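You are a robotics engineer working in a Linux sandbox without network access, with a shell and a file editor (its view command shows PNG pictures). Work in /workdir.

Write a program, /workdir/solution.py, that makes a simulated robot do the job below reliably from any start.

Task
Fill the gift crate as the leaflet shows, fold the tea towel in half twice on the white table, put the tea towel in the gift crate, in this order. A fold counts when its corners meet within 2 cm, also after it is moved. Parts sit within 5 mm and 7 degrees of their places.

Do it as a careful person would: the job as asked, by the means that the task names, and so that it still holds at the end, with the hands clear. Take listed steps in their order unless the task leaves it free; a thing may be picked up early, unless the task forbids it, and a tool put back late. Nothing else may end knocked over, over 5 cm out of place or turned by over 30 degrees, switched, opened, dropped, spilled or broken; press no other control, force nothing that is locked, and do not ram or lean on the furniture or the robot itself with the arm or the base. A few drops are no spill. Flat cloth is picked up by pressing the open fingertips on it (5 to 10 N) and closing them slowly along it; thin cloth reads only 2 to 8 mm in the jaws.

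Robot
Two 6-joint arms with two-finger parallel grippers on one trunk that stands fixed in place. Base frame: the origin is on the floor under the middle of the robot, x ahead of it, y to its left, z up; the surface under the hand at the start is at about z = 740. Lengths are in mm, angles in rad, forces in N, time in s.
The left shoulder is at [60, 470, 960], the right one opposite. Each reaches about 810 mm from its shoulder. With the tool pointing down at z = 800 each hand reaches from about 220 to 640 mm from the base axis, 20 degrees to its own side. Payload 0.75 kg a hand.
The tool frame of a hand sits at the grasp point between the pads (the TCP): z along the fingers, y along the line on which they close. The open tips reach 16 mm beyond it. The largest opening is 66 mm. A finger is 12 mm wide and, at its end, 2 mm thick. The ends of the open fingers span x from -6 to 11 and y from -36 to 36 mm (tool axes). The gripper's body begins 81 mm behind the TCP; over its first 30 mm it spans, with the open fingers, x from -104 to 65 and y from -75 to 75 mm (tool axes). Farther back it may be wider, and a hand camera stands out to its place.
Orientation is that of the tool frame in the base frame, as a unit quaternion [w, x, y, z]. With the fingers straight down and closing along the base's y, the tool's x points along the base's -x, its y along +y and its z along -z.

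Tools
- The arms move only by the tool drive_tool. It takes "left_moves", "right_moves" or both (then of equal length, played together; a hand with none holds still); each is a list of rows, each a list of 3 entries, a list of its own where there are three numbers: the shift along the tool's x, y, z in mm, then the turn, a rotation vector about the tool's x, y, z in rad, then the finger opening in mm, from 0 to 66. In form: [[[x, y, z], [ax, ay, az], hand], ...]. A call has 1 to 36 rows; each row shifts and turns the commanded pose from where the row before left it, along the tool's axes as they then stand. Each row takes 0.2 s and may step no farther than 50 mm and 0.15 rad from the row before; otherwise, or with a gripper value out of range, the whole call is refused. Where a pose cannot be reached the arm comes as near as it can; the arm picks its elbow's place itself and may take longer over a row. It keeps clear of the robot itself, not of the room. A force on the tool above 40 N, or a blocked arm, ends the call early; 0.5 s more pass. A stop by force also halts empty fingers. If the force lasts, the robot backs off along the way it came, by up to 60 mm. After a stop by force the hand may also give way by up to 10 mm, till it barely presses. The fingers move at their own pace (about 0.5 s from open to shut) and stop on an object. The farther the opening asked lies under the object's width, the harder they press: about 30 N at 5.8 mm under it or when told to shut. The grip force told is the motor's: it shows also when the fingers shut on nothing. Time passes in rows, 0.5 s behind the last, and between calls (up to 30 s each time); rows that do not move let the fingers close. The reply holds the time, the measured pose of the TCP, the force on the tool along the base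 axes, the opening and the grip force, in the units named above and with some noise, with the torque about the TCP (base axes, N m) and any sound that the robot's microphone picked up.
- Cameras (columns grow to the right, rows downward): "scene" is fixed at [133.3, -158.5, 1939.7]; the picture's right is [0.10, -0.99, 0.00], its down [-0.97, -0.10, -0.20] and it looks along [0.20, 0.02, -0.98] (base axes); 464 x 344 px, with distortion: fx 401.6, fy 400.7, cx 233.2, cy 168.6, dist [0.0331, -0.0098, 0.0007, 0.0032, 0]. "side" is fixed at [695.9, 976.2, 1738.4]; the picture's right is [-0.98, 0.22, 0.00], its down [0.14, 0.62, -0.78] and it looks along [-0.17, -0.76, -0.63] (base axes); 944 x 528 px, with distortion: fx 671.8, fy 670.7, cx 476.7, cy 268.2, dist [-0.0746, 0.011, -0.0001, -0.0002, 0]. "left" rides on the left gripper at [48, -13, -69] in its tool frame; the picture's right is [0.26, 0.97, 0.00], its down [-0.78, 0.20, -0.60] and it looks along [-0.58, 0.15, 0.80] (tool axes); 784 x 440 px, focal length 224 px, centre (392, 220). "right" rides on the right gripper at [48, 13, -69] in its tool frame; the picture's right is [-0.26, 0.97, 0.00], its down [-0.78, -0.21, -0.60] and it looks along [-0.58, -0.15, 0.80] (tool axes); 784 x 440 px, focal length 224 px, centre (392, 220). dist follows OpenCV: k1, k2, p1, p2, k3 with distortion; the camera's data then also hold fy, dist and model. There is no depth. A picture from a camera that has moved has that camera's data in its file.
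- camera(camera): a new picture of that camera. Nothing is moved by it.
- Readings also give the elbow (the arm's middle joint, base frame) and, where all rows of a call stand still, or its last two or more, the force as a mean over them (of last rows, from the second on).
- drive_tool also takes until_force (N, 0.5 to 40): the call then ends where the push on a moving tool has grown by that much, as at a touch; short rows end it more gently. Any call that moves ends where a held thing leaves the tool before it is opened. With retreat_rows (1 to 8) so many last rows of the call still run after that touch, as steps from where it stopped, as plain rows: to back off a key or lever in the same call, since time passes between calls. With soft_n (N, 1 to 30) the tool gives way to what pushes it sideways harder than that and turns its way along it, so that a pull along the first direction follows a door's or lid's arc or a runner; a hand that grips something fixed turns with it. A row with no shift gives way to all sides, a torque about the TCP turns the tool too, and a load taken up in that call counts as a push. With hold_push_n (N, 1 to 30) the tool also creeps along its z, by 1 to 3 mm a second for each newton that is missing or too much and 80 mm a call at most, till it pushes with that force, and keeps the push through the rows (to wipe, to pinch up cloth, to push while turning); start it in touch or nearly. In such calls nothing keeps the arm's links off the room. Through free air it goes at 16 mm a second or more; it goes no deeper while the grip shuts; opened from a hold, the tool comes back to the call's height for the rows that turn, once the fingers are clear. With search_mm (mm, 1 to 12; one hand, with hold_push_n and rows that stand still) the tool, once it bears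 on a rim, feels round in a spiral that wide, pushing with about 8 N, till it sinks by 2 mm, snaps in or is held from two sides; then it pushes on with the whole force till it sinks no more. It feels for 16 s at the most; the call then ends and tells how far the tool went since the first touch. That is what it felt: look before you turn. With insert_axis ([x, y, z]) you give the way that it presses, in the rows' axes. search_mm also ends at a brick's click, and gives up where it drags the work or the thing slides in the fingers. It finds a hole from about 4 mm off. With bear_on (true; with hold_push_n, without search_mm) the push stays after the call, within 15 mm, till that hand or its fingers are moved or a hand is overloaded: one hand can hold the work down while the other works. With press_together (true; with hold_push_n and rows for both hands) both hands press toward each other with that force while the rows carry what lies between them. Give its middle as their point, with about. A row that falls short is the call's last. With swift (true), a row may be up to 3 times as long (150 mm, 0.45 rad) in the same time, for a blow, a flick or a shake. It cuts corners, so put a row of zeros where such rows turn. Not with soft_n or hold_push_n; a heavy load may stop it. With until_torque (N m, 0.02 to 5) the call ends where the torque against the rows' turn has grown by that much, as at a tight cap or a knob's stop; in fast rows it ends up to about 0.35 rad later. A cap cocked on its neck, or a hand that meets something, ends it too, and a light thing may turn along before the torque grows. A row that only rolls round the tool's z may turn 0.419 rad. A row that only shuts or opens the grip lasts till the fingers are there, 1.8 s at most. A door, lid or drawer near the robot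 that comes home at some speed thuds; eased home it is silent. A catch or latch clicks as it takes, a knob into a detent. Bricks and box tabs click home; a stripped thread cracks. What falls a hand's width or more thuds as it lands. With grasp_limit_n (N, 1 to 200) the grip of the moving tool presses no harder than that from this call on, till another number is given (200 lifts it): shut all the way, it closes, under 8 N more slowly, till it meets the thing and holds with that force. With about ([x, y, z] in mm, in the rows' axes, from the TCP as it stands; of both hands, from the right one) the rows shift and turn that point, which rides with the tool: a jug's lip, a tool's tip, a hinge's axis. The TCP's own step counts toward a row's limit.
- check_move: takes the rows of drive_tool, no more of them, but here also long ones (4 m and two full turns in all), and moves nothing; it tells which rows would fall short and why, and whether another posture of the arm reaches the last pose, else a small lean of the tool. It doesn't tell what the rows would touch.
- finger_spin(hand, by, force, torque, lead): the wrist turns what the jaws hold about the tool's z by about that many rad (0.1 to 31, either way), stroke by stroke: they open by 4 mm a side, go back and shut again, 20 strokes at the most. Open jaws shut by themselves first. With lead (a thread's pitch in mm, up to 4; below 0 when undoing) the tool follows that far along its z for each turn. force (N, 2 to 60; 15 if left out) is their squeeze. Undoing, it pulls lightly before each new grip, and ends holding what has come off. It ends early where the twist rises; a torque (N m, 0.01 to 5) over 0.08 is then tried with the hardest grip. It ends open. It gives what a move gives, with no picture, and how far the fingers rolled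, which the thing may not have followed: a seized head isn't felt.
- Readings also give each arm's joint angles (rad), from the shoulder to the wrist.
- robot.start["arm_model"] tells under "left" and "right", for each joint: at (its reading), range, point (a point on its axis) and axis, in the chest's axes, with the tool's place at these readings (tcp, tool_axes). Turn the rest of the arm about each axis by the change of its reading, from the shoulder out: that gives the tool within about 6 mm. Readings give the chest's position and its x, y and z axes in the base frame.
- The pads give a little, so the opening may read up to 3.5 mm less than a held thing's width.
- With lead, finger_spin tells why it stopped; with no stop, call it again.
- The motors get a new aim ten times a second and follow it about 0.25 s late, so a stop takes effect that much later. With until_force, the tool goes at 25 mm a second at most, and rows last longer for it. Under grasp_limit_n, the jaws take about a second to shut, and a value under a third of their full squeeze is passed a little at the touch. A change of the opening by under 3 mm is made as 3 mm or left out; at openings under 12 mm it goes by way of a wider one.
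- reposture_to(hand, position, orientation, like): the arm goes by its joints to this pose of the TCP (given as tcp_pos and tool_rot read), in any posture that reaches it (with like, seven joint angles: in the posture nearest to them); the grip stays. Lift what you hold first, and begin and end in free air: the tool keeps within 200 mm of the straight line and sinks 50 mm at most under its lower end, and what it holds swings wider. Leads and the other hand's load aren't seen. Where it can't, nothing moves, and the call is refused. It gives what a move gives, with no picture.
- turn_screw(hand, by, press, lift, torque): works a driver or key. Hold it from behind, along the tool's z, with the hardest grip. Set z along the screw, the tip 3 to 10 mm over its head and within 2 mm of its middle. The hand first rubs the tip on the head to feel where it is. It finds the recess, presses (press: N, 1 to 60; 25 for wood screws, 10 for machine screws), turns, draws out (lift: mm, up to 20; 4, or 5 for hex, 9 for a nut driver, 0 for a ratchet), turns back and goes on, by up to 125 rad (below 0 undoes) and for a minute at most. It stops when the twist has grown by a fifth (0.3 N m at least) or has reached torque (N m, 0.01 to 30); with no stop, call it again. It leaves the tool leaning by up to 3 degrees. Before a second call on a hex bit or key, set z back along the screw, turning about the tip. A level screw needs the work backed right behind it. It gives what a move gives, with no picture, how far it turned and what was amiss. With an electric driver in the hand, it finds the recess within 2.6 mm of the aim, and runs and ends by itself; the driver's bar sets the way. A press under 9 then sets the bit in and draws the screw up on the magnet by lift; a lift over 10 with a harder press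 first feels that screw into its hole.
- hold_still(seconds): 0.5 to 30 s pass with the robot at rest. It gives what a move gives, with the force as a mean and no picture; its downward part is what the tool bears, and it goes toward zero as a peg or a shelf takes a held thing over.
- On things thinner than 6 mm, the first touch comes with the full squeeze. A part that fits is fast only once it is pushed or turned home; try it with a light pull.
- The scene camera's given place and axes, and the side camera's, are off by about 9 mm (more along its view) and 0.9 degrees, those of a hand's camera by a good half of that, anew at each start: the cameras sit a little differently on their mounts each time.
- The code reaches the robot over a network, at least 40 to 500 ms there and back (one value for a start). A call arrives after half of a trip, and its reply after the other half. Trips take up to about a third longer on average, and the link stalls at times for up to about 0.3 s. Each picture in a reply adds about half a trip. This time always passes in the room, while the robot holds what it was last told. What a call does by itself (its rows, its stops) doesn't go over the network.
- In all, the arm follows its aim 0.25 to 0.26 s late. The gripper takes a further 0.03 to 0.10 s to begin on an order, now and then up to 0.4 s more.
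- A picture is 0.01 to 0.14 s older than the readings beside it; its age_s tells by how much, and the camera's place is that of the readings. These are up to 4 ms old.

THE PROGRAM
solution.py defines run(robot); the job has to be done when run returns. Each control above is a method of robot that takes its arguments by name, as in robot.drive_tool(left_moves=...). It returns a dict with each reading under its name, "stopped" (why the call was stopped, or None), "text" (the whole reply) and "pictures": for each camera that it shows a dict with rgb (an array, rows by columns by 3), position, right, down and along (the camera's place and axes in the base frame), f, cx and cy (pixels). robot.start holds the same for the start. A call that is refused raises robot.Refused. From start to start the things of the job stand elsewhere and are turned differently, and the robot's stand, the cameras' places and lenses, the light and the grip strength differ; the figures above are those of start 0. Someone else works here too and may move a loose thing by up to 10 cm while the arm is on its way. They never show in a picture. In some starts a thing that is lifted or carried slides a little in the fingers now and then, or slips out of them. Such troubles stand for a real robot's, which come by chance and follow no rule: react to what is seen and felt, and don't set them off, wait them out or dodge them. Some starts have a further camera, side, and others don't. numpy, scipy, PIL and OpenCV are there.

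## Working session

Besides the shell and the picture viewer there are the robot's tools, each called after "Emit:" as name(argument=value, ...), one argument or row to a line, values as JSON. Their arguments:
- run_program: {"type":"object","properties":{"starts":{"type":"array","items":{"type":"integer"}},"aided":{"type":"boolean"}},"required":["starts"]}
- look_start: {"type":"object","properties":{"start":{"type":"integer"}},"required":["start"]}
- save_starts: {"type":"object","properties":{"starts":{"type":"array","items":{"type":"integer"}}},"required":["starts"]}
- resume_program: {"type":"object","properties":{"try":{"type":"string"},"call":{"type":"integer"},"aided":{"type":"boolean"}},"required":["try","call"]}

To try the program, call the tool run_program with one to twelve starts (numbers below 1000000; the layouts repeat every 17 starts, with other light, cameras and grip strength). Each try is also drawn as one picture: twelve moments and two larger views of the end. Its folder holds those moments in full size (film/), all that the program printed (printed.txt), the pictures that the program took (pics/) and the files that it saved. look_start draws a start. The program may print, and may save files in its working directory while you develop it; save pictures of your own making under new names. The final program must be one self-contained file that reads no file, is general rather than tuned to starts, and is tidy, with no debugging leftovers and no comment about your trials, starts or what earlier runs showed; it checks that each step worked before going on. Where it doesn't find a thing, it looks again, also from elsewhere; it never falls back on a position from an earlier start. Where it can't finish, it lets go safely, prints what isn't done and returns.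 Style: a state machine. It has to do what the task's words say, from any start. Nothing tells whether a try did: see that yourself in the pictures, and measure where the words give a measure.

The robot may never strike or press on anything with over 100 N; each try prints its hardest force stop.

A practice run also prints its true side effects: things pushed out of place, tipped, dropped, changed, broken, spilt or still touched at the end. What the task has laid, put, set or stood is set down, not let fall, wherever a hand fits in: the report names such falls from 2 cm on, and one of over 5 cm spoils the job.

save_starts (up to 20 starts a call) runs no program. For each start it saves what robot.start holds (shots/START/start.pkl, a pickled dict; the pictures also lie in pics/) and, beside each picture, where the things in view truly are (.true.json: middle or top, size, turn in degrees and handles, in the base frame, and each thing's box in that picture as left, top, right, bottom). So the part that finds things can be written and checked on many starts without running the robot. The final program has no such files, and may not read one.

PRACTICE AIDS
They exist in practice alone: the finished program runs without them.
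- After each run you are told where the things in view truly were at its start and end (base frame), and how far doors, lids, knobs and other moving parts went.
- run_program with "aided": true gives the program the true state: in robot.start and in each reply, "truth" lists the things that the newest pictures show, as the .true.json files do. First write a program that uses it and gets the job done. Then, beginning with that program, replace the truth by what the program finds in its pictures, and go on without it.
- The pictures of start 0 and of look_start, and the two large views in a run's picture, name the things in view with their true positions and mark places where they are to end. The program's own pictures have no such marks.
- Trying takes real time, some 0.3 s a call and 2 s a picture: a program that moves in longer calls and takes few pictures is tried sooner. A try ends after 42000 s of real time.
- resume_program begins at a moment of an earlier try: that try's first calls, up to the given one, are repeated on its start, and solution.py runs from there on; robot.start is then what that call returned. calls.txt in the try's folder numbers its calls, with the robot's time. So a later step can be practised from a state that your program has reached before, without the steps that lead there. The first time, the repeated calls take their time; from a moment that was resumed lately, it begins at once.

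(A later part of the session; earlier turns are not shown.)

```bash
cd /workdir && sed -n 420,840p src/i_towel.py
```

```text
                return seen
        raise Trouble("a corner is not to be seen")

    def choose_site(self):
        """Choose where to fold. Gives how far the crate has to go to the right for that."""
        bench = self.bench
        x, crate = bench.edges[0] + 40, apply(bench.crate, CRATE.points)[:, 1].max()
        others = np.vstack([apply(bench.fixtures[model], model.points) for model in (HOLDER, BLOCK)])[:, :2]

        def cost(y):
            room = np.linalg.norm(others - (x + 130, y), axis=1).min()
            return abs(y) / 100 + 2 * ramp(room, 245, 195) ** 2 + 20 * ramp(room, 200, 100) + (crate > y - 215)
        y = min(range(-110, 90, 10), key=cost)
        self.site = vec(x, y, TABLE)
        dbg('site', self.site, np.linalg.norm(others - (x + 130, y), axis=1).min(), crate)  # DEV
        return crate - (y - 235) if crate > y - 215 else 0

    def lift_towel(self):
        """Take the heap by the part that sticks out most."""
        bench = self.bench
        bench.park()
        middle = self.patch(bench.look()).mean(0)
        arm = self.left if middle[1] > 0 else self.right
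        self.swaps, self.flips, self.hangs, self.pinches = 0, 0, 0, {}
        for attempt in range(4):
            points = self.patch(bench.peek(arm, middle - 30 * EX, 330, lean=0.05))
            middle = points.mean(0)
            room = at_floor(bench.free_space(bench.things()), points)
            end = points[np.argmax(np.linalg.norm(points - middle, axis=1) + 3 * np.minimum(room, 25)
                                   - 0.3 * np.linalg.norm(points - arm.shoulder, axis=1))]
            inward = unit(points[np.linalg.norm(points - end, axis=1) < 50].mean(0) - end)
            bench.heap = []
            self.pinch({arm: Pinch(at_height(end, TABLE) + (26 + 8 * attempt) * inward, range(6), 40 + 8 * attempt)}, 4 + 2 * attempt)
            if self.yaws:
                self.draw([at_height(middle, TABLE + 220)], step=35)
                return State.TAKE_DIAGONAL
        raise Trouble("the fingers do not catch it")

    def take_diagonal(self):
        """Let the towel hang from one hand and take its lowest corner with the other, until they hold a diagonal."""
        bench = self.bench
        (holder,) = self.yaws
        taker, x, y = bench.other(holder), 360 - self.site[0], 50 - self.site[1]
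        height, self.swaps = DIAGONAL + 80, self.swaps + 1
        for yaw in (1, 2.3, -0.3, 1.7, 0.4, 1) * (self.swaps < 6):
            self.yaws[holder] = -holder.outward * yaw
            self.draw([self.site + (x, y, height)], step=35, rest=3)
            caught = self.catch(holder, taker)
            if caught:
                break
            height = max(height - 130 * (caught is None), 330)
        else:
            raise Trouble("the fingers do not catch it")
        self.draw(self.abreast(x, y, 330, min(norm(tips(holder) - tips(taker)) - 25, DIAGONAL - 95)), step=35)
        self.span = self.stretch(DIAGONAL - 55) - 15
        if self.span > TOWEL_LENGTH - 30 and (taker is self.right or self.swaps > 1):
            return State.TAKE_EDGE
        return self.pass_to(taker, x, y, 280)

    def let_down(self, y, hanging):
        """Let the end of the towel down in front of the table."""
        gap_x = max(-110, 180 - self.site[0])
        for x, z, step, rest in ((0, 45, 32, 0), (gap_x, 40, 14, 4), (gap_x, -45, 20, 0)):
            left, right = self.abreast(x, y, hanging + z)
            left[0] = max(left[0], 180 + 90 * ramp(left[1], 300, 400))  # clear of its own shoulder
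            self.draw([left, right], step=step, rest=rest)

    def lay(self, y, hanging):
        """Draw the towel over the table's edge, so that its end trails flat. Gives a view from above."""
        far = self.farthest(0.8 * hanging, y)
        height = hanging * (math.sqrt(0.02 + 1.35 * (1 - far / hanging)) - 0.14)
        self.let_down(y, hanging)
        self.draw(self.abreast(20, y, height), self.abreast(far, y, height), step=22)
        for _ in range(3):
            view = self.bench.look()
            lack = self.site[0] - np.percentile(self.patch(view)[:, 0], 0.2)
            dbg('  laid', far, height, lack)  # DEV
            if lack < 20 or height > hanging - 70:
                break
            height += min(lack, 45)
            self.draw(self.abreast(far, y, height), step=15)
        return view

    def find_end(self, view):
        """Find the corners of the end that trails over the table. Tells whether they lie flat."""
        x = np.percentile(self.patch(view)[:, 0], 3)
        seen = [self.corner_in(view, corner) for corner in edge(vec(x, *self.site[1:]), TOWEL_WIDTH)]
        (left, left_clear), (right, right_clear) = seen
        if left_clear and not right_clear:
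            right = Corner(left.tip + TOWEL_WIDTH * toward(heading(left.inward) - math.pi / 4), EX)
        elif right_clear and not left_clear:
            left = Corner(right.tip + TOWEL_WIDTH * toward(heading(right.inward) + math.pi / 4), EX)
        self.corners = squared(left, right)
        return lie_flat(self.corners)

    def take_edge(self):
        """Held along its diagonal, the towel trails its other two corners over the table. Pinch the right one."""
        y = self.span / 2 - 130
        points = self.patch(self.lay(y, TOWEL_WIDTH * TOWEL_LENGTH / DIAGONAL))
        inward = unit((1, 0.4, 0))
        peak = Corner(points[(points @ inward).argmin()], inward)
        self.draw([vec(tips(self.left)[0], self.site[1] + 175, TABLE + 45), tips(self.right)])
        self.release(self.left)
        for extra in (0, 6, 12):
            peak = self.find_corner(self.left, Corner(peak.tip, inward), 60)
            yaws = heading(peak.inward) + vec(-135, -45, 45, 135) * DEG
            self.pinch({self.left: Pinch(peak.tip + (33 + extra) * peak.inward, yaws, 34 + extra)})
            if self.left in self.yaws:
                break
        else:
            raise Trouble("the fingers do not catch it")
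        self.yaws = {self.left: max(-1.6, self.yaws[self.left] - 0.8), self.right: 0.9}
        self.draw([at_height(tips(arm), TABLE + 200) for arm in self.bench.arms], self.abreast(100, 0, TOWEL_LENGTH - 10, 205))
        self.span = self.stretch(TOWEL_WIDTH - 30) - 10
        return State.SPREAD if self.span > TOWEL_WIDTH - 85 else self.hang_again()

    def hang_again(self):
        """The towel is twisted or held by a long edge: let it hang from the left hand's corner alone."""
        self.hangs += 1
        if self.hangs > 3:
            raise Trouble("it does not lie flat")
        self.draw(self.abreast(80, 0, TOWEL_LENGTH - 20), step=35)
        self.swaps, self.flips, self.pinches = 0, 0, {}
        return self.pass_to(self.left, 80, 0, 330)

    def pass_to(self, keeper, x, y, height):
        """Raise the hand that keeps the towel, and let the other one go."""
        other, slope = self.bench.other(keeper), self.span / 2.2 * unit((0, 1, keeper.outward))
        self.draw([self.site + (x, y, height) + side * slope for side in (1, -1)], step=35)
        self.release(other)
        self.bench.withdraw(other, vec(0, 120 * other.outward, 40), 40)
        return State.TAKE_DIAGONAL

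    def spread(self):
        """Lay the towel's lower end down. Unless all four corners are fit for the fold, take it by that end next."""
        if self.find_end(self.lay(0, TOWEL_LENGTH - 45)) and self.pinches:
            return State.FIRST_FOLD
        left, right = (corner.tip for corner in self.corners)
        self.flips += 1
        if self.flips > 3 or abs(norm(left - right) - TOWEL_WIDTH + 30) > 70 or (left + right)[0] / 2 > self.site[0] + 120:
            return self.hang_again()
        far = self.farthest(240, 0)
        self.draw(self.abreast(far, 0, 70), self.abreast(far - 35, 0, 22))
        self.release(*self.bench.arms)
        return State.TAKE_END

    def take_corners(self, corners, pinches):
        """Pinch the two corners of an edge, with a wider bite where that fails, and note how they are held."""
        for extra in (0, 3, 6):
            todo = {}
            for arm, corner, pinch in zip(self.bench.arms, corners, pinches):
                if arm not in self.yaws:
                    self.pinches[arm] = widened(pinch, extra)
                    todo[arm] = at_corner(self.find_corner(arm, corner, 60) if extra else corner, self.pinches[arm])
            self.pinch(todo)
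            for arm in todo.keys() & self.yaws.keys():
                self.pinches[arm] = self.pinches[arm]._replace(yaws=self.pinches[arm].yaws + (self.yaws[arm] - todo[arm].yaws))
            if len(self.yaws) == 2:
                self.span = norm(tips(self.left) - tips(self.right))
                return
        raise Trouble("the fingers do not catch it")

    def meeting(self, corners, short=0.0):
        """The pinches that put the held corners on these, or `short` of them."""
        shift = short * unit(corners[0].inward + corners[1].inward)
        return {arm: at_corner(corner._replace(tip=corner.tip + shift), self.pinches[arm])
                for arm, corner in zip(self.bench.arms, corners)}

    def take_end(self):
        corners = squared(*map(self.find_corner, self.bench.arms, self.corners))
        self.take_corners(corners, FLAT_PINCHES)
        if not lie_flat(corners):
            self.pinches = {}
        self.draw(self.abreast(90, 0, 250), self.abreast(80, 0, TOWEL_LENGTH), step=32)
        return State.SPREAD

    def follow_corners(self):
        """Look with both hands at the corners that lie under them. Gives how far the left one has moved."""
        before = self.corners
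        seen = [self.corner_in(self.bench.look(arm), corner, 22) for arm, corner in zip(self.bench.arms, before)]
        self.corners = squared(*(close if clear else rough for (close, clear), rough in zip(seen, before)))
        return self.corners[0].tip - before[0].tip

    def check_fold(self, size):
        bench = self.bench
        bench.park()
        sides = sorted(cv2.minAreaRect(self.patch(bench.look())[:, :2].astype(np.float32))[1])
        dbg('FOLDED', np.round(sides), *own(), stack()); portrait(self, size[0] < 200)  # DEV
        if abs(np.subtract(sides, size) - 5).max() > 28:
            raise Trouble("the fold is not even")

    def over(self, short, height):
        """Where the hands are on their way to the corners that lie."""
        return [pinch.point + height * UP for pinch in self.meeting(self.corners, short).values()]

    def first_fold(self):
        behind = (tips(self.left) - self.over(0, 0)[0])[0]
        self.draw(self.over(min(behind, 165), 125), self.over(60, 55), step=18)
        self.hover(self.aim(self.meeting(self.corners, 18)), 32)
        self.follow_corners()
        # The cloth gathers between the hands. Some of that is of use on the right, where the second fold evens it out.
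        left, right = self.corners
        pinches = self.meeting([left._replace(tip=left.tip + 9 * unit(left.tip - right.tip)), right], -2)
        self.unpinch(pinches, dangling=True)
        dbg('F1 unpinched', stack())  # DEV
        self.pat({arm: [pinch.point + along * pinch.away for along in (5, 15, 25, 35)] for arm, pinch in pinches.items()})
        self.check_fold((TOWEL_LENGTH / 2, TOWEL_WIDTH))
        return State.TURN_TOWEL

    def placed(self, depth):
        """The pose of the towel's middle, with x pointing from its corners to the last fold."""
        left, right = self.corners
        ahead = unit(left.inward + right.inward)
        return level((left.tip + right.tip + depth * ahead) / 2, heading(ahead))

    def find_edge(self, middle, width, facing):
        return squared(*(self.find_corner(arm, corner, 70) for arm, corner in zip(self.bench.arms, edge(middle, width, facing))))

    def turn_towel(self):
        """Give the folded towel a quarter turn on the table, so that its loose corners lie on the left."""
        pivot, middle = self.site + 130 * EX, vec(max(self.site[0] - 5, 278) + TOWEL_WIDTH / 2, *self.site[1:])
        places = [self.placed(TOWEL_LENGTH / 2), level(pivot, -0.4), level(pivot, -1.1)]
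        for _ in range(3):
            self.shove([*places, level(middle, -1.63)], [vec(-70, 90, 4), vec(70, -90, 4)])
            self.corners = self.find_edge(middle - TOWEL_WIDTH / 2 * EX, TOWEL_LENGTH / 2, 1)
            places = [self.placed(TOWEL_WIDTH) @ level((0, 0, 0), -math.pi / 2)]
            if min(corner.tip[0] for corner in self.corners) > 255 and abs(heading(places[0][:3, 1])) < 0.25:
                break
        self.peels = 0
        return State.PEEL_CORNERS

    def corner_frame(self, facing):
        """A level frame at the left corner, with x pointing along the towel and away from the robot."""
        left, right = self.corners
        return level(left.tip, heading(facing * (left.inward + right.inward)))

    def peel_corners(self):
        """Lift both layers of the near edge, bring the left hand before the gap, and see that the table is bare there."""
        bench, left, right, frame = self.bench, self.left, self.right, self.corner_frame(1)
        ahead, out = frame[:3, 0], frame[:3, 1]
        if self.peels > 3:
            raise Trouble("the fingers do not catch both layers")
        pinch = at_corner(self.corners[0], widened(PEEL_PINCH, 2 * self.peels))
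        self.peels += 1
        bench.move(bench.aside(left))
        note(self, frame, 'FLAT', cams=[None])  # DEV
        self.pinch({right: pinch}, lift=15 * ahead + 30 * UP)
        if self.yaws:
            self.play(Path(right).line(tips_at(pinch.point + 30 * ahead + 55 * UP, downward(self.yaws[right], 0.5)), 12))
            beside = self.wedged(frame, (44, 20, 6), OPEN, -0.5)
            bench.go(left, shifted(beside, 30 * UP + 40 * out), OPEN)
            self.play(Path(left).line(shifted(beside, 4 * UP), 16).by(-10 * out, 5))
            bench.settle(left, tries=1)
            covered = bench.on_towel(bench.look(left), apply(frame, floor_plan((4, -30), (22, -10), 2.0, 2))).mean()
            note(self, frame, 'LIFTED', covered, cams=[None])  # DEV
            if covered < 0.4:
                return State.CLAMP_CORNERS
            self.drop_edge(frame)
        return self.peel_again(frame)

    def drop_edge(self, frame):
        """Let the right hand lay the edge that it has peeled up back in its place."""
        arm, ahead = self.right, frame[:3, 0]
        low = shifted(arm.goal, -25 * ahead - 31 * UP)
        self.play(Path(arm).line(shifted(low, 5 * ahead + 16 * UP), 8).line(low, 8))
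        self.yaws = {}
        self.play(Path(arm).open(18).wait(2).by(-20 * low[:3, 2] - 6 * frame[:3, 1], 7).by(-70 * low[:3, 2], 25))

    def withdraw_left(self, frame):
        """Draw the left hand's fingers out sideways, from between the layers or from under them."""
        arm, out = self.left, frame[:3, 1]
        self.yaws.pop(arm, None)
        self.play(Path(arm).open(max(arm.opening, 14)).line(shifted(arm.goal, 2 * UP), rows=2).by(36 * out, 6).by(40 * out + 50 * UP, 20))

    def peel_again(self, frame):
        if tips(self.left)[2] < TABLE + 80:
            self.withdraw_left(frame)
            self.bench.move(self.bench.aside(self.left))
        self.corners = squared(*(self.find_corner(self.right, corner, 70) for corner in self.corners))
        return State.PEEL_CORNERS

    def measure_clamp(self, frame):
        """Where the left fingertips are, seen from the corners that stick out of them; None if there are none."""
        view, grid = self.bench.peek(self.right, frame[:3, 3] + 20 * UP, 200, lean=0.5), floor_plan((-70, 0), (10, 70), 1.0, 0)
        jaws = self.left.pose @ pose(TIP, SIDEWAYS.T)
        points = grid[self.bench.on_towel(view, apply(jaws, grid))]
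        if len(points) < 60: dbg('  clamp none', len(points))  # DEV
        if len(points) < 60:
            return None
        dbg('  clamp', len(points), -np.percentile(points[:, 0], 1), -np.percentile(points[:, 1], 99), 'old', -corner_of(points, unit((-1, 1, 0))).tip[:2], 'true', *[tuple((-c).round()) for c in apply(inv(jaws), own() + (3, -2, 0)) if norm(c) < 100])  # DEV
        return -vec(np.percentile(points[:, 0], 1), np.percentile(points[:, 1], 99), 0)

    def clamp_corners(self):
        """Take the two loose corners by their faces, so that they cannot shift, and then pinch the fold."""
        left, right, frame = self.left, self.right, self.corner_frame(1)
        self.play(Path(left).line(self.wedged(frame, (44, CLAMP[1], 7), OPEN, -0.5), 10))
        self.drop_edge(frame)
        note(self, frame, 'DROPPED', cams=[left])  # DEV
        path = Path(left).line(self.wedged(frame, CLAMP + 10 * UP, OPEN), 7)
        for opening in (52, 40, 30, 21, 13, 0):
            path.open(opening).add(self.wedged(frame, CLAMP + 12 * UP, opening))
        self.play(path.wait(1))
        note(self, frame, 'CLAMPED', cams=[left])  # DEV
        self.clamp = self.measure_clamp(frame) if left.width > CLOTH else None
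        if self.clamp is None:
            return self.peel_again(frame)
        self.yaws[left] = 0.0
        self.take_corners([None, self.find_corner(right, self.corners[1], 60)], [None, SPINE_PINCH])
        self.span = (tips(left) - tips(right)) @ frame[:3, 1]
        note(self, frame, 'SPINE', self.span, cams=[None])  # DEV
        return State.SECOND_FOLD

    def far_corners(self):
        view = self.bench.look()
        middle = vec(np.percentile(self.patch(view)[:, 0], 99), (tips(self.left) + tips(self.right))[1] / 2, TABLE)
        return squared(*(self.corner_in(view, corner, 50)[0] for corner in edge(middle, TOWEL_LENGTH / 2, -1)))

    def turn_over(self, facing, bite, *stops, step=12.0):
        """Carry the held edge through stops: how far short of the corners, how high, and how far the left hand has rolled."""
        left, right, frame = self.left, self.right, self.corner_frame(facing)
        paths, y = [Path(left), Path(right)], self.clamp[1] - (facing < 0) * 2
        for short, height, roll in stops:
            T = self.wedged(frame, ((self.clamp[0] + short) * facing, y, height), 0, roll)
            point = apply(frame, ((bite + short) * facing, y - self.span, height))
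            offers = {left: [(left.strain(T), T)], right: self.hold_poses(right, point, self.yaws[right], paths[1].end, 0.3)}
            glide(paths, self.choose(offers, [path.end for path in paths], 4), step)
        self.play(*paths)
        return frame

    def second_fold(self):
        """Draw the towel nearer, which shows how much of it the right hand has taken in, and fold it away from the robot."""
        bench, right = self.bench, self.right
        frame = self.turn_over(1, SPINE_PINCH.point[0], (-15, 45, 0.25), (max(-42, 248 - self.corners[0].tip[0]), 112, 0.9))
        note(self, frame, 'RAISED', cams=[self.left])  # DEV
        self.corners = self.far_corners()
        dbg('F2 dist', [round(norm((c.tip - tips(a))[:2])) for a, c in zip(self.bench.arms, self.corners)])  # DEV
        bite = np.clip(252 - norm((self.corners[1].tip - tips(right))[:2]), 22, 55)
        frame = self.turn_over(-1, bite, (115, 108, 1.7), (52, 62, 2.5), (16, 28, 3.0))
        self.follow_corners()
        note(self, frame, 'HOVER', cams=[None])  # DEV
        for _ in range(2):  # the lower half may slide ahead as the upper one comes down
            frame = self.turn_over(-1, bite, (0, 12, math.pi), step=7)
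            bench.settle(*bench.arms, tries=1)
            slid = self.follow_corners()
            note(self, frame, 'SET', slid, cams=[None])  # DEV
            if norm(slid) < 4:
                break
        # The right hand pushes the roll in its fingers over, and pats it flat while the left one still holds the corners.
        ahead, spine = frame[:3, 0], self.corners[1]
        del self.yaws[right]
        self.play(Path(right).by(-4 * UP).open(30).by(10 * ahead, 7).by(18 * ahead + 14 * UP, 9).by(55 * UP, 20))
        self.pat({right: [spine.tip + along * ahead + 25 * spine.inward for along in range(-60, -10, 12)]})
        self.withdraw_left(frame)
        note(self, frame, 'LEFT OFF', cams=[self.left])  # DEV
        self.check_fold((TOWEL_WIDTH / 2, TOWEL_LENGTH / 2))
        return State.TAKE_FOLDED

    def entry(self):
        """The way into the crate, and the towel's length along it if it is to fit."""
        crate = self.bench.crate
        turn = max(QUARTERS, key=lambda turn: -(crate @ turn)[1, 0])
        return (crate @ turn)[:3, 0], (TOWEL_LENGTH if abs(turn[0, 0]) > 0.5 else TOWEL_WIDTH) / 2

    def take_folded(self):
        """Take all four layers at the middle of the folded edge that is to go first."""
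        bench, arm = self.bench, self.right
        bench.follow_crate()
        place, (_, length) = self.placed(TOWEL_WIDTH / 2), self.entry()
        self.leading, skew = (place[:3, 1], 0.3) if length > TOWEL_WIDTH / 2 else (place[:3, 0], 0)
        brink = place[:3, 3] + length / 2 * self.leading
        points = bench.towel_points(bench.peek(arm, brink, 200, lean=0.2), near(pose(brink), 60), 1.0, TABLE + 5) - brink
        beyond = points[abs(points @ np.cross(UP, self.leading)) < 25] @ self.leading
        if len(beyond) < 300 or beyond.max() > 45:
            raise Trouble("it is not where it was")
        brink += np.percentile(beyond, 99) * self.leading
        dbg('  brink', brink.round(), np.percentile(beyond, 99))  # DEV
        away = rot(skew * UP) @ self.leading
        self.pinch({arm: Pinch(brink - FOURFOLD_BITE * self.leading, [heading(away) + math.pi / 2], 64, away, 3.0)})
        if not self.yaws:
            raise Trouble("the fingers do not catch it")
        return State.STOW

    def stow(self):
        """Tow the towel over the table and the crate's rim, so that its layers stay on each other."""
        bench, arm = self.bench, self.right
        way, length = self.entry()
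        over_jars = way @ bench.crate[:3, 1] < -0.5
        middle = apply(bench.crate, (14 * over_jars, (Crate.SLOT - 3 - Crate.INNER) / 2, 0))
        height, bar = (Crate.RIM + 23 * over_jars + length / 6) * UP, 0.65 * (length - FOURFOLD_BITE)
        skew, lean = self.yaws[arm] - heading(self.leading), math.acos(-arm.goal[2, 2])

        # The towel follows the hand like a trailer, whose axle is to come in line before the crate.
        ends = [at_height(tips(arm), TABLE) - bar * self.leading, middle - 180 * way]
        axle = CubicHermiteSpline([0, 1], ends, norm(ends[1] - ends[0]) * np.array([self.leading, way]))
        for share in (0.15, 0.4, 0.7, 1):
            ahead = unit(axle(share, 1))
            self.yaws[arm] = heading(ahead) + skew
            self.draw([axle(share) + bar * ahead + min(1, 0.6 + share) * height], step=14, steady=lean)
            bench.look(arm); dbg('TOW', stack())  # DEV
        end = middle + (length / 2 - FOURFOLD_BITE + 6) * way
        self.draw([end - 14 * way + height], step=12, steady=lean)
        bench.look(arm); dbg('IN', *apply(inv(bench.crate), own()).round(), stack())  # DEV
        self.unpinch({arm: Pinch(end + (Crate.FLOOR + 4) * UP, [self.yaws[arm]], 40, way)})
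        dbg('STOWED', *apply(inv(bench.crate), own()).round(), stack()); portrait(self, True, True)  # DEV
        return State.INSPECT

    def rescue_towel(self):
        """Put down what the hands still hold, and begin anew."""
        self.yaws = {arm: yaw for arm, yaw in self.yaws.items() if arm.width > CLOTH}
        for arm in self.bench.arms:
            if arm not in self.yaws:
                self.release(arm)
                self.bench.move(self.bench.aside(arm))
        if self.yaws:
            apart = 140 if len(self.yaws) > 1 else 1
            self.draw(*(self.abreast(x, -30, z, apart)[:len(self.yaws)] for x, z in ((170, 400), (150, 250), (40, 45))))
            self.release(*self.yaws)
        return State.LIFT_TOWEL
```

```bash
cd /workdir && cat src/g_bench.py && cat src/d_rig.py
```

```text
# --------------------------------------------------------------------------
# The bench: what stands where, and moving and looking among it
# --------------------------------------------------------------------------

WORK_AREA, CELL = ((190, -680), (810, 520)), 3.0
FLOOR = floor_plan(*WORK_AREA, CELL, TABLE)


def near(T, reach):
    return T[:2, 3] - reach, T[:2, 3] + reach


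def at_floor(grid, points):
    """The values under points of a grid that is laid out like FLOOR."""
    return sample(grid, (np.asarray(points) - FLOOR[0, 0])[:, 1::-1] / CELL)


def standing(T, z=TABLE):
    return level(at_height(T[:3, 3], z), heading(T[:3, 0]))


def table_edges(view):
    """Where the white table ends toward the robot, and on the left."""
    light = np.nan_to_num(view.read(view.shades.min(-1), FLOOR), nan=-3)
    x, y = FLOOR[:, 0, 0], FLOOR[0, :, 1]
    along_x = np.percentile(light[:, abs(y) < 330], 70, axis=1)
    along_y = np.percentile(light[abs(x - 460) < 150], 70, axis=0)
    rise, fall = (ndimage.gaussian_filter1d(np.exp(profile), 2, order=1) for profile in (along_x, along_y))
    return x[(rise * (x < 340)).argmax()], y[(fall * (y > 250)).argmin()]


class Bench(Rig):
    def __init__(self, robot):
        super().__init__(robot)
        self.parts = leaflet_parts()
        self.marks = {}  # model: landmark, for the things that stand still
        self.fixtures = {}  # model: pose, for the holder, the leaflet and the block
        self.heap = []  # the room that the crumpled towel takes up, as an obstacle
        self.edges = None  # the table's near x and its left y

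    @property
    def crate(self):
        return self.marks[CRATE].pose

    def other(self, arm):
        return self.left if arm is self.right else self.right

    def nearest(self, point):
        return self.left if point[1] > 0 else self.right

    def resting(self, model, T):
        """The pose near T in which a thing stands or lies on the table or the crate's floor; T if it leans on something."""
        middle = model.middle
        ground = TABLE + Crate.FLOOR * (abs(apply(inv(self.crate) @ T, middle)[:2]).max() < Crate.INNER)
        flat = level(at_height(apply(T, middle), ground), heading(T[:3, 2]) + math.pi / 2) @ model.lying
        for still in (standing(T, ground), flat):
            if still[:3, 2] @ T[:3, 2] > 0.98 and norm(apply(still, middle) - apply(T, middle)) < 7:
                return still
        return T

    def forget(self, part):
        """The part, with its stand, no longer serves as a landmark."""
        self.marks = {model: mark for model, mark in self.marks.items() if part.model not in model.members}

    def load(self, arm):
        return next((part for part in self.parts if part.arm is arm), None)

    def things(self, without=None):
        """The rigid things on the table, each with its pose."""
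        found = list(self.fixtures.items())
        found += [(part.model, part.pose) for part in self.parts
                  if part.pose is not None and part is not without and not part.packed]
        if CRATE in self.marks:
            found += [(CRATE, self.crate)] + [(part.model, self.crate @ part.home) for part in self.parts if part.packed]
        return found

    def obstacles(self, without=None):
        return [(ROOM, pose(-5 * UP))] + self.things(without)

    def surroundings(self, arm):
        """All that an arm has to pass: the obstacles, the towel, and the other arm with its load."""
        other = self.other(arm)
        found, load = self.obstacles() + [(hand(round(other.width)), other.pose)], self.load(other)
        found += [(Solid(other.parts()[-2]), pose())] + self.heap
        return found + ([] if load is None else [(load.model, other.pose @ load.in_hand)])

    def free_space(self, things):
        """For each point of FLOOR, how far it is from these things and from the table's edges."""
        free = ((FLOOR[..., 0] > self.edges[0]) & (FLOOR[..., 1] < self.edges[1])).astype(np.uint8)
        for solid, T in things:
            cells = (apply(T, solid.points) - FLOOR[0, 0])[:, 1::-1] / CELL
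            cv2.fillConvexPoly(free, cv2.convexHull(cells.round().astype(np.int32)), 0)
        return ndimage.distance_transform_edt(free) * CELL

    def way(self, arm, T, opening=None):
        return route(arm, T, arm.opening if opening is None else opening, self.load(arm), self.surroundings(arm))

    def go(self, arm, T, opening=None):
        self.move(self.way(arm, T, opening))

    def aside(self, arm):
        """The way to a place where the arm covers nothing; with a load it stays over the table."""
        place = (280, 690 * arm.outward, 990) if self.load(arm) is None else (360, 435 * arm.outward - 135, 920)
        return self.way(arm, pose(place, downward(0.3 * arm.outward)))

    def park(self):
        self.move(*map(self.aside, self.arms))

    def make_way(self, arm, T, reach):
        if norm(arm.pose[:3, 3] - T[:3, 3]) < reach:
            self.move(self.aside(arm))

    def squeeze(self, arm, opening):
        self.move(Path(arm).open(opening).wait(1))

    def withdraw(self, arm, d, step=12.0):
        """Go straight by d, as far as that is in reach."""
        self.move(Path(arm).line(reachable(arm, arm.goal, d), step))

    def peek(self, arm, point, distance, yaw=0.0, lean=0.25):
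        self.go(arm, gaze(arm, point, distance, yaw, lean), OPEN)
        return self.look(arm)

    def mark(self, model, view, fit):
        self.marks[model] = self.survey.landmark(fit.pose)
        self.sighted(view, self.marks[model], fit)

    def recognise(self, view, model, shift=4.0, turn=0.015):
        """Look for a standing thing where it was, and learn from it. Tells whether it shows there."""
        pivot = None if view.arm is None else pose(view.arm.pose[:3, 3])
        fit = model.fit(view, self.marks[model].pose, shift, turn, pivot)
        seen = fit.merit > 0.5 and fit.used.mean() > (0.15 if model is CRATE else 0.5)
        dbg('  rec', view.arm and view.arm.side, model.colour, len(model.parts), fit.count, fit.merit, g6(fit.x)) if fit.count else 0  # DEV
        if seen:
            self.sighted(view, self.marks[model], fit)
        return seen

    def observe(self, view, first=None):
        """Learn from all the standing things in a view, beginning with one that may be far off."""
        if view.arm is not None and view.arm.width > 50:
            self.seat_camera(view)
        if first is None or self.recognise(view, first, 7.0, 0.035):
            for model in [model for model in self.marks if model is not first]:
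                self.recognise(view, model)

    def views(self, last=None):
        """Views to look for a thing in, each with its area: where it was last, then from above, then from all around."""
        if last is not None:
            yield self.peek(self.nearest(last[:3, 3]), at_height(last[:3, 3], TABLE), 330), near(last, 150)
        self.park()
        yield self.look(), WORK_AREA
        spots = [vec(x, y, TABLE) for x in (620, 380) for y in (330, 110, -110, -330, -550)]
        for spot in spots if last is None else sorted(spots, key=lambda spot: norm(spot - last[:3, 3])):
            seeker = self.nearest(spot)
            self.move(self.aside(self.other(seeker)))
            yield self.peek(seeker, spot, 380), near(pose(spot), 230)

    def search(self, find):
        """The first view that shows a thing, and the fit in it."""
        for view, area in self.views():
            fit = find(view, *area)
            dbg('  search', view.arm and view.arm.side, fit and fit.merit, fit and fit.pose[:3, 3])  # DEV
            if fit is not None:
                return view, fit
        raise Trouble("it is nowhere to be seen")

    def acquire(self, arm, model, find, distance):
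        """First sight of a landmark by a hand whose camera may still be off by some degrees."""
        place = self.marks[model].pose
        for yaw, lean in ((0, 0.1), (0.5, 0.3), (-0.5, 0.3)):
            view = self.peek(arm, place[:3, 3], distance, yaw, lean)
            rough = find(view, *near(place, 90))
            guesses = [place]
            if rough is not None:
                turn = wrap(heading(rough.pose[:3, 0]) - heading(place[:3, 0]), math.pi / 2)
                guesses.append(level(rough.pose[:3, 3], heading(place[:3, 0]) + turn))
            fit = max((model.fit(view, guess, shift, 0.05, pose(pivot[:3, 3])) for guess in guesses
                       for shift, pivot in ((18, arm.pose), (10, guess))), key=lambda fit: fit.merit)
            dbg('  acquire', arm.side, rough and rough.merit, fit.count, fit.merit, g6(fit.x))  # DEV
            if fit.merit > 0.45 and fit.used.mean() > 0.4:
                return view, fit
        raise Trouble("the hand's camera does not show it")

    def locate_crate(self):
        """Find the crate and which way it faces, and calibrate the right arm on it."""
        def weigh(view, fit):
            pivot = None if view.arm is None else pose(view.arm.pose[:3, 3])
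            first = fit.pose @ QUARTERS[-round(heading((inv(mark.first) @ fit.pose)[:3, 0]) / (math.pi / 2))]
            fits = [CRATE.fit(view, first @ turn, 2, 0.008, pivot) for turn in QUARTERS]
            best = max(fits, key=lambda fit: fit.merit)
            dbg('  crate', fit.count, [round(f.merit, 2) for f in fits], g6(fit.x))  # DEV
            if best.merit > 0.5:
                self.sighted(view, mark, best)
            merits[:] += [fit.merit for fit in fits]
            mark.turn = QUARTERS[merits.argmax()]
        self.marks.pop(CRATE, None)
        view, fit = self.search(find_crate)
        mark, merits = self.survey.landmark(fit.pose), np.zeros(4)
        self.marks[CRATE] = mark
        weigh(view, fit)
        weigh(*self.acquire(self.right, CRATE, find_crate, 330))
        for distance, yaw, lean in ((280, 0.7, 0.5), (250, 1.6, 0.1), (250, -0.6, -0.1), (220, -1.5, 0.5)):
            view = self.peek(self.right, self.crate[:3, 3], distance, yaw, lean)
            self.seat_camera(view)
            weigh(view, CRATE.fit(view, self.crate, 7, 0.035, pose(self.right.pose[:3, 3])))

    def follow_crate(self):
        """See from above whether the crate has been moved."""
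        self.park()
        view, before = self.masked(self.look()), self.crate
        fit = find_crate(view, *near(before, 130))
        if fit is not None:
            turned = min((fit.pose @ turn for turn in QUARTERS), key=lambda T: norm(gap(before, T)[3:]))
            dbg('  follow', g6(gap(before, turned)))  # DEV
            if norm(gap(before, turned) * (1, 1, 0, 0, 0, 150)) > 8:
                self.mark(CRATE, view, CRATE.fit(view, standing(turned), (4, 4, 1), 0.012))

    def place_of(self, part):
        return self.crate @ part.home if part.packed else part.arm.pose @ part.in_hand

    def masked(self, view, without=None, models=()):
        """The view with the things of some models hidden, and the packed or held parts but one, unless behind a utensil."""
        def distance(part):
            return norm((self.place_of(part)[:3, 3] - view.eye)[:2])
        view, depth = copy.copy(view), distance(without) + 5 if without and without.name in IN_HOLDER else math.inf
        placed = [apply(T, piece) for model, T in self.things() if model in models for piece in model.parts]
        for part in self.parts:
            if part is not without and (part.packed or part.arm is not None) and distance(part) < depth:
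                placed += [apply(self.place_of(part), piece) for piece in part.model.parts]
        view.hidden = view.hidden | view.cover(placed, 1 if models else 3)
        return view

    def towel_pixels(self, view):
        """The largest patches of red checks in a view, as a mask."""
        jars = view.cover([apply(T, model.points) for model, T in self.things() if model in JARS.values()], 3)
        red = (view.shades @ vec(1, -1.8, 0.8) > 0.11) & (view.shades[..., 0] > -1.9) & (view.hidden | jars == 0)
        labels, count = ndimage.label(red, np.ones((3, 3)))
        sizes = np.r_[0, np.bincount(labels.ravel())[1:]]
        return (ndimage.binary_fill_holes((sizes > max(150, sizes.max() / 6))[labels]) > view.hidden).astype(np.uint8)

    def on_towel(self, view, points):
        return sample(255 * self.towel_pixels(view), view.project(points)) > 127

    def towel_points(self, view, area=WORK_AREA, cell=CELL, z=TABLE + 2):
        """The points of a level grid that the towel covers."""
        plan = floor_plan(*area, cell, z)
        return plan[self.on_towel(view, plan)]

    def look_at_crate(self, arm):
        """A view of the crate, in which it lies exactly where it is thought to stand. Follows it if it has slid."""
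        view = self.look(arm)
        bare = self.masked(view)
        fit = CRATE.fit(bare, self.crate, (4, 4, 2), 0.012, pose(arm.pose[:3, 3]))
        dbg('  crate', arm.side, fit.count, fit.merit, g6(fit.x))  # DEV
        if fit.count >= 15 and fit.score > 0.38:
            if arm is self.right and (norm(fit.x[:2]) > 2.5 or abs(fit.x[5]) > 0.012):
                self.mark(CRATE, bare, fit)
            else:
                self.sighted(bare, self.marks[CRATE], fit)
            view.T = bare.T if arm is self.right else self.crate @ inv(fit.pose) @ bare.T
        elif fit.count >= 15 and arm is self.right:
            raise Trouble("the crate is not where it was")
        return view

    def check_load(self, part, *views):
        """Make sure that the hand still holds the part, and measure how."""
        arm = part.arm
        if not part.grip.fits(arm.width):
            raise Trouble("it is not in the fingers")
        grip = part.grip.tool @ PADS
        slip = gap(PADS, part.in_hand @ grip) * (1, 0, 1, 0, 1, 0)  # it can move only in the plane of the pads
        belief = Belief(arm.pose @ nudged(PADS, slip) @ inv(grip), (2, 0.6, 2), (0.015, 0.05, 0.015), arm.pose @ PADS)
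        for view in views or [self.look(arm)]:
            fit = part.model.refit(self.masked(view, part), belief, self.crate if views else None)
            dbg('  load', view.arm.side, part.name, arm.width, fit.count, fit.merit, g6(fit.x), 'err', err(part, fit.pose), rel_err(self, part, fit.pose))  # DEV
            if fit.merit > 0.35 + 0.35 * ramp(norm(fit.x[3:]), 0.06, 0.14):
                belief = fit
        part.in_hand = inv(arm.pose) @ belief.pose


# --------------------------------------------------------------------------
# Calibration while working: every sighting of a standing thing ties the cameras together
# --------------------------------------------------------------------------

SCENE_SPREAD = np.r_[6, 6, 10, vec(0.6, 0.6, 0.6) * DEG]
SIGHTING_NOISE = np.r_[0.6, 0.6, 0.6, vec(0.15, 0.15, 0.15) * DEG]


class Unknown:
    def __init__(self, size):
        self.error = np.zeros(size)


class Landmark(Unknown):
    """A thing that stands level and still."""

    def __init__(self, place, yaw):
        super().__init__(3)
        self.first, self.turn = level(place, yaw), pose()

    def placed(self, error):
        return nudged(self.first, vec(error[0], error[1], 0, 0, 0, error[2]))

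    @property
    def pose(self):
        return self.placed(self.error) @ self.turn


class Survey:
    """Least squares over the `error` of all that is registered."""

    def __init__(self):
        self.slots, self.spread, self.facts = {}, np.zeros(0), []

    def register(self, owner, spread):
        self.slots[owner] = np.arange(len(spread)) + len(self.spread)
        self.spread = np.r_[self.spread, spread]
        return owner

    def landmark(self, T, z=TABLE):
        return self.register(Landmark(at_height(T[:3, 3], z), heading(T[:3, 0])), (60, 60, 0.3))

    def add(self, owners, residual):
        """Add a fact: residual(*errors of the owners) should be zero, with unit variance."""
        self.facts.append({"owners": owners, "residual": residual, "at": None})
        for _ in range(3):
            self.solve()

    def linearise(self, fact, index, x):
        cuts = np.cumsum([len(owner.error) for owner in fact["owners"]])[:-1]
        values = [fact["residual"](*np.split(y * self.spread[index], cuts))
                  for y in np.vstack([x, x + 1e-3 * np.eye(len(x))])]
        fact.update(at=x, value=values[0], slope=(np.array(values[1:]) - values[0]).T / 1e-3)

    def solve(self):
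        x = np.concatenate([owner.error for owner in self.slots]) / self.spread
        normal, pull = np.eye(len(x)), -x
        for fact in self.facts:
            index = np.concatenate([self.slots[owner] for owner in fact["owners"]])
            fresh = fact["at"] is None
            if fresh or abs(x[index] - fact["at"]).max() > 0.4:
                self.linearise(fact, index, x[index])
            miss = fact["value"] + fact["slope"] @ (x[index] - fact["at"])
            weight = 0.1 if fresh else 1 / (1 + miss @ miss / 25)
            normal[np.ix_(index, index)] += weight * fact["slope"].T @ fact["slope"]
            pull[index] -= weight * fact["slope"].T @ miss
        x = (x + np.linalg.solve(normal, pull)) * self.spread
        for owner, index in self.slots.items():
            owner.error = x[index]


def whitener(info, vague, noise):
    """The matrix that scales a miss to unit variance; the rows of `noise` are further errors of a fit."""
    covariance = np.linalg.inv(info + np.diag(vague ** -2.0)) + noise.T @ noise
    return np.linalg.inv(np.linalg.cholesky(covariance))


# --------------------------------------------------------------------------
# The robot: moving and looking in true coordinates
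# --------------------------------------------------------------------------

class Trouble(Exception):
    """A step did not work."""


class Rig:
    def __init__(self, robot):
        self.robot = robot
        self.survey, self.tints = Survey(), collections.defaultdict(list)
        self.left, self.right = self.arms = [Arm(side, robot.start) for side in ("left", "right")]
        self.scene = self.survey.register(Unknown(6), SCENE_SPREAD)
        for arm in self.arms:
            self.survey.register(arm, ARM_SPREAD)
            self.anchor(arm)
            self.seat_camera(self.view(arm, robot.start["pictures"][arm.side]), 1.0)

    def anchor(self, arm):
        """The fingertips lie within some millimetres of where they are read."""
        q, tip = arm.joints, arm.reading[:3, 3]
        self.survey.add([arm], lambda error: (apply(arm.deviation(q, error), tip) - tip) / 5)

    def seat_camera(self, view, scale=0.3):
        """Learn from the fingers in a picture how the hand's camera sits."""
        arm = view.arm
        seat = arm.camera
        outline = np.concatenate([pieces(a, b, 5) for a, b in FINGER_EDGES])
        one, other = fingers([outline], arm.width)
        edges = np.concatenate([one, other[:, ::-1]])
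        fit = EdgeFit(View(view.picture, seat), lambda x: apply(seat @ inv(nudged(seat, x)), edges),
                      LIGHTER, ARM_SPREAD[11:] * scale, contrast=0.1)
        if fit.share > 0.5:
            found = nudged(seat, fit.x)
            scaled = whitener(3 * fit.info, 10 * ARM_SPREAD[11:], np.diag(0.03 * ARM_SPREAD[11:]))
            self.survey.add([arm], lambda error: scaled @ gap(found, nudged(arm.seat, error[11:])))

    def view(self, arm, picture, alone=False):
        view = View(picture, tints=self.tints[arm])
        told = view.T
        view.arm, view.picture = arm, picture
        if arm is None:
            view.owner, view.placed = self.scene, lambda error: nudged(told, error)
        else:
            q, reading = arm.joints, told @ inv(arm.seat)
            view.owner = arm
            view.placed = lambda error: arm.deviation(q, error) @ reading @ nudged(arm.seat, error[11:])
            arm.reading = reading
        view.T = view.placed(view.owner.error)
        for other in [arm] if alone else self.arms:
            view.hidden |= view.cover(other.parts()[:4 if other is arm else None], 1 if arm is None else 2)
        return view

    def look(self, arm=None, alone=False):
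        """A new picture from an arm's camera, or from the scene camera; `alone` if the other arm hides nothing."""
        name = "scene" if arm is None else arm.side
        return self.view(arm, self.robot.camera(camera=name)["pictures"][name], alone)

    def sighted(self, view, mark, fit):
        """Tell the survey that a rigid fit in this view shows the landmark."""
        blur = np.r_[(fit.pose[:3, 3] - view.eye) * 0.8 / fit.size, 0, 0, 0]
        scaled = whitener(fit.info, np.r_[50, 50, 50, 0.3, 0.3, 0.3], np.vstack([np.diag(SIGHTING_NOISE), blur]))
        quarters = round(heading((inv(mark.first) @ fit.pose)[:3, 0]) / (math.pi / 2))
        before, after = inv(fit.pivot) @ view.T, level((0, 0, 0), quarters * math.pi / 2) @ inv(fit.pose) @ fit.pivot
        placed = view.placed

        def residual(camera_error, mark_error):
            return scaled @ gap(np.eye(4), before @ inv(placed(camera_error)) @ mark.placed(mark_error) @ after)
        self.survey.add([view.owner, mark], residual)
        corrected = view.placed(view.owner.error)
        fit.pose, view.T = corrected @ inv(view.T) @ fit.pose, corrected

    def run(self, *paths, **options):
        """Play paths together. Returns None, or why they were stopped; the paths then keep the rows that are left."""
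        paths = [path for path in paths if path.rows]
        total = max((len(path.rows) for path in paths), default=0)
        for first in range(0, total, 36):
            moves, swift, states = {}, False, {}
            for path in paths:
                rows = [path.rows[min(i, len(path.rows) - 1)] for i in range(first, min(first + 36, total))]
                steps = [inv(before) @ row[0] for before, row in zip([path.arm.command] + [row[0] for row in rows], rows)]
                steps = [(step[:3, 3], rotvec(step[:3, :3])) for step in steps]
                swift |= any(norm(shift) > 49.9 or norm(turn) > 0.149 for shift, turn in steps)
                moves[path.arm.side + "_moves"] = [[np.round(shift, 4).tolist(), np.round(turn, 6).tolist(), row[1]]
                                                   for (shift, turn), row in zip(steps, rows)]
                states[path.arm] = rows[-1]
            reply = self.robot.drive_tool(**moves, **options, **({"swift": True} if swift else {}))
            for arm, state in states.items():
                arm.command, arm.opening, arm.aim, arm.trim, arm.play = state
            for arm in self.arms:
                arm.read(reply)
            if reply["stopped"]:
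                dbg('STOP', reply["stopped"])  # DEV
                row = re.search(r"row (\d+)", reply["stopped"])
                for path in paths:
                    path.arm.rest()
                    path.rows = path.rows[first + (int(row[1]) - 1 if row else 36):] or path.rows[-1:]
                return reply["stopped"]
            if "out of reach" in reply["text"]:
                dbg('STOP', re.search(".*out of reach.*", reply["text"])[0])  # DEV
                for path in paths:
                    path.arm.rest()
                    with contextlib.suppress(self.robot.Refused):
                        self.align(path.arm)
                if any(norm(gap(path.end, path.arm.pose)[:3]) > 20 for path in paths):
                    return "it is out of reach"
        return None

    def align(self, arm):
        """Send the arm to where it is by an absolute pose, so that its commanded pose is known."""
        x, y, z, w = Rotation.from_matrix(arm.reading[:3, :3]).as_quat()
        like = np.insert(arm.joints * arm.signs, 2, 0)
        reply = self.robot.reposture_to(hand=arm.side, position=arm.reading[:3, 3].tolist(),
                                        orientation=[w, x, y, z], like=like.tolist())
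        arm.rest()
        arm.read(reply)

    def settle(self, *arms, within=1.5, tries=2):
        """Make up for sag and friction until the arms stand at their goals."""
        for _ in range(tries):
            dbg('   off', *[g6(gap(arm.goal, arm.pose)) for arm in arms])  # DEV
            astray = [arm for arm in arms if norm(gap(arm.pose, arm.goal) * (1, 1, 0.5, 50, 50, 100)) > within]
            if not astray:
                return
            self.move(*(Path(arm).correct().wait(1) for arm in astray))

    def move(self, *paths, **options):
        stopped = self.run(*paths, **options)
        if stopped:
            raise Trouble(stopped)
```

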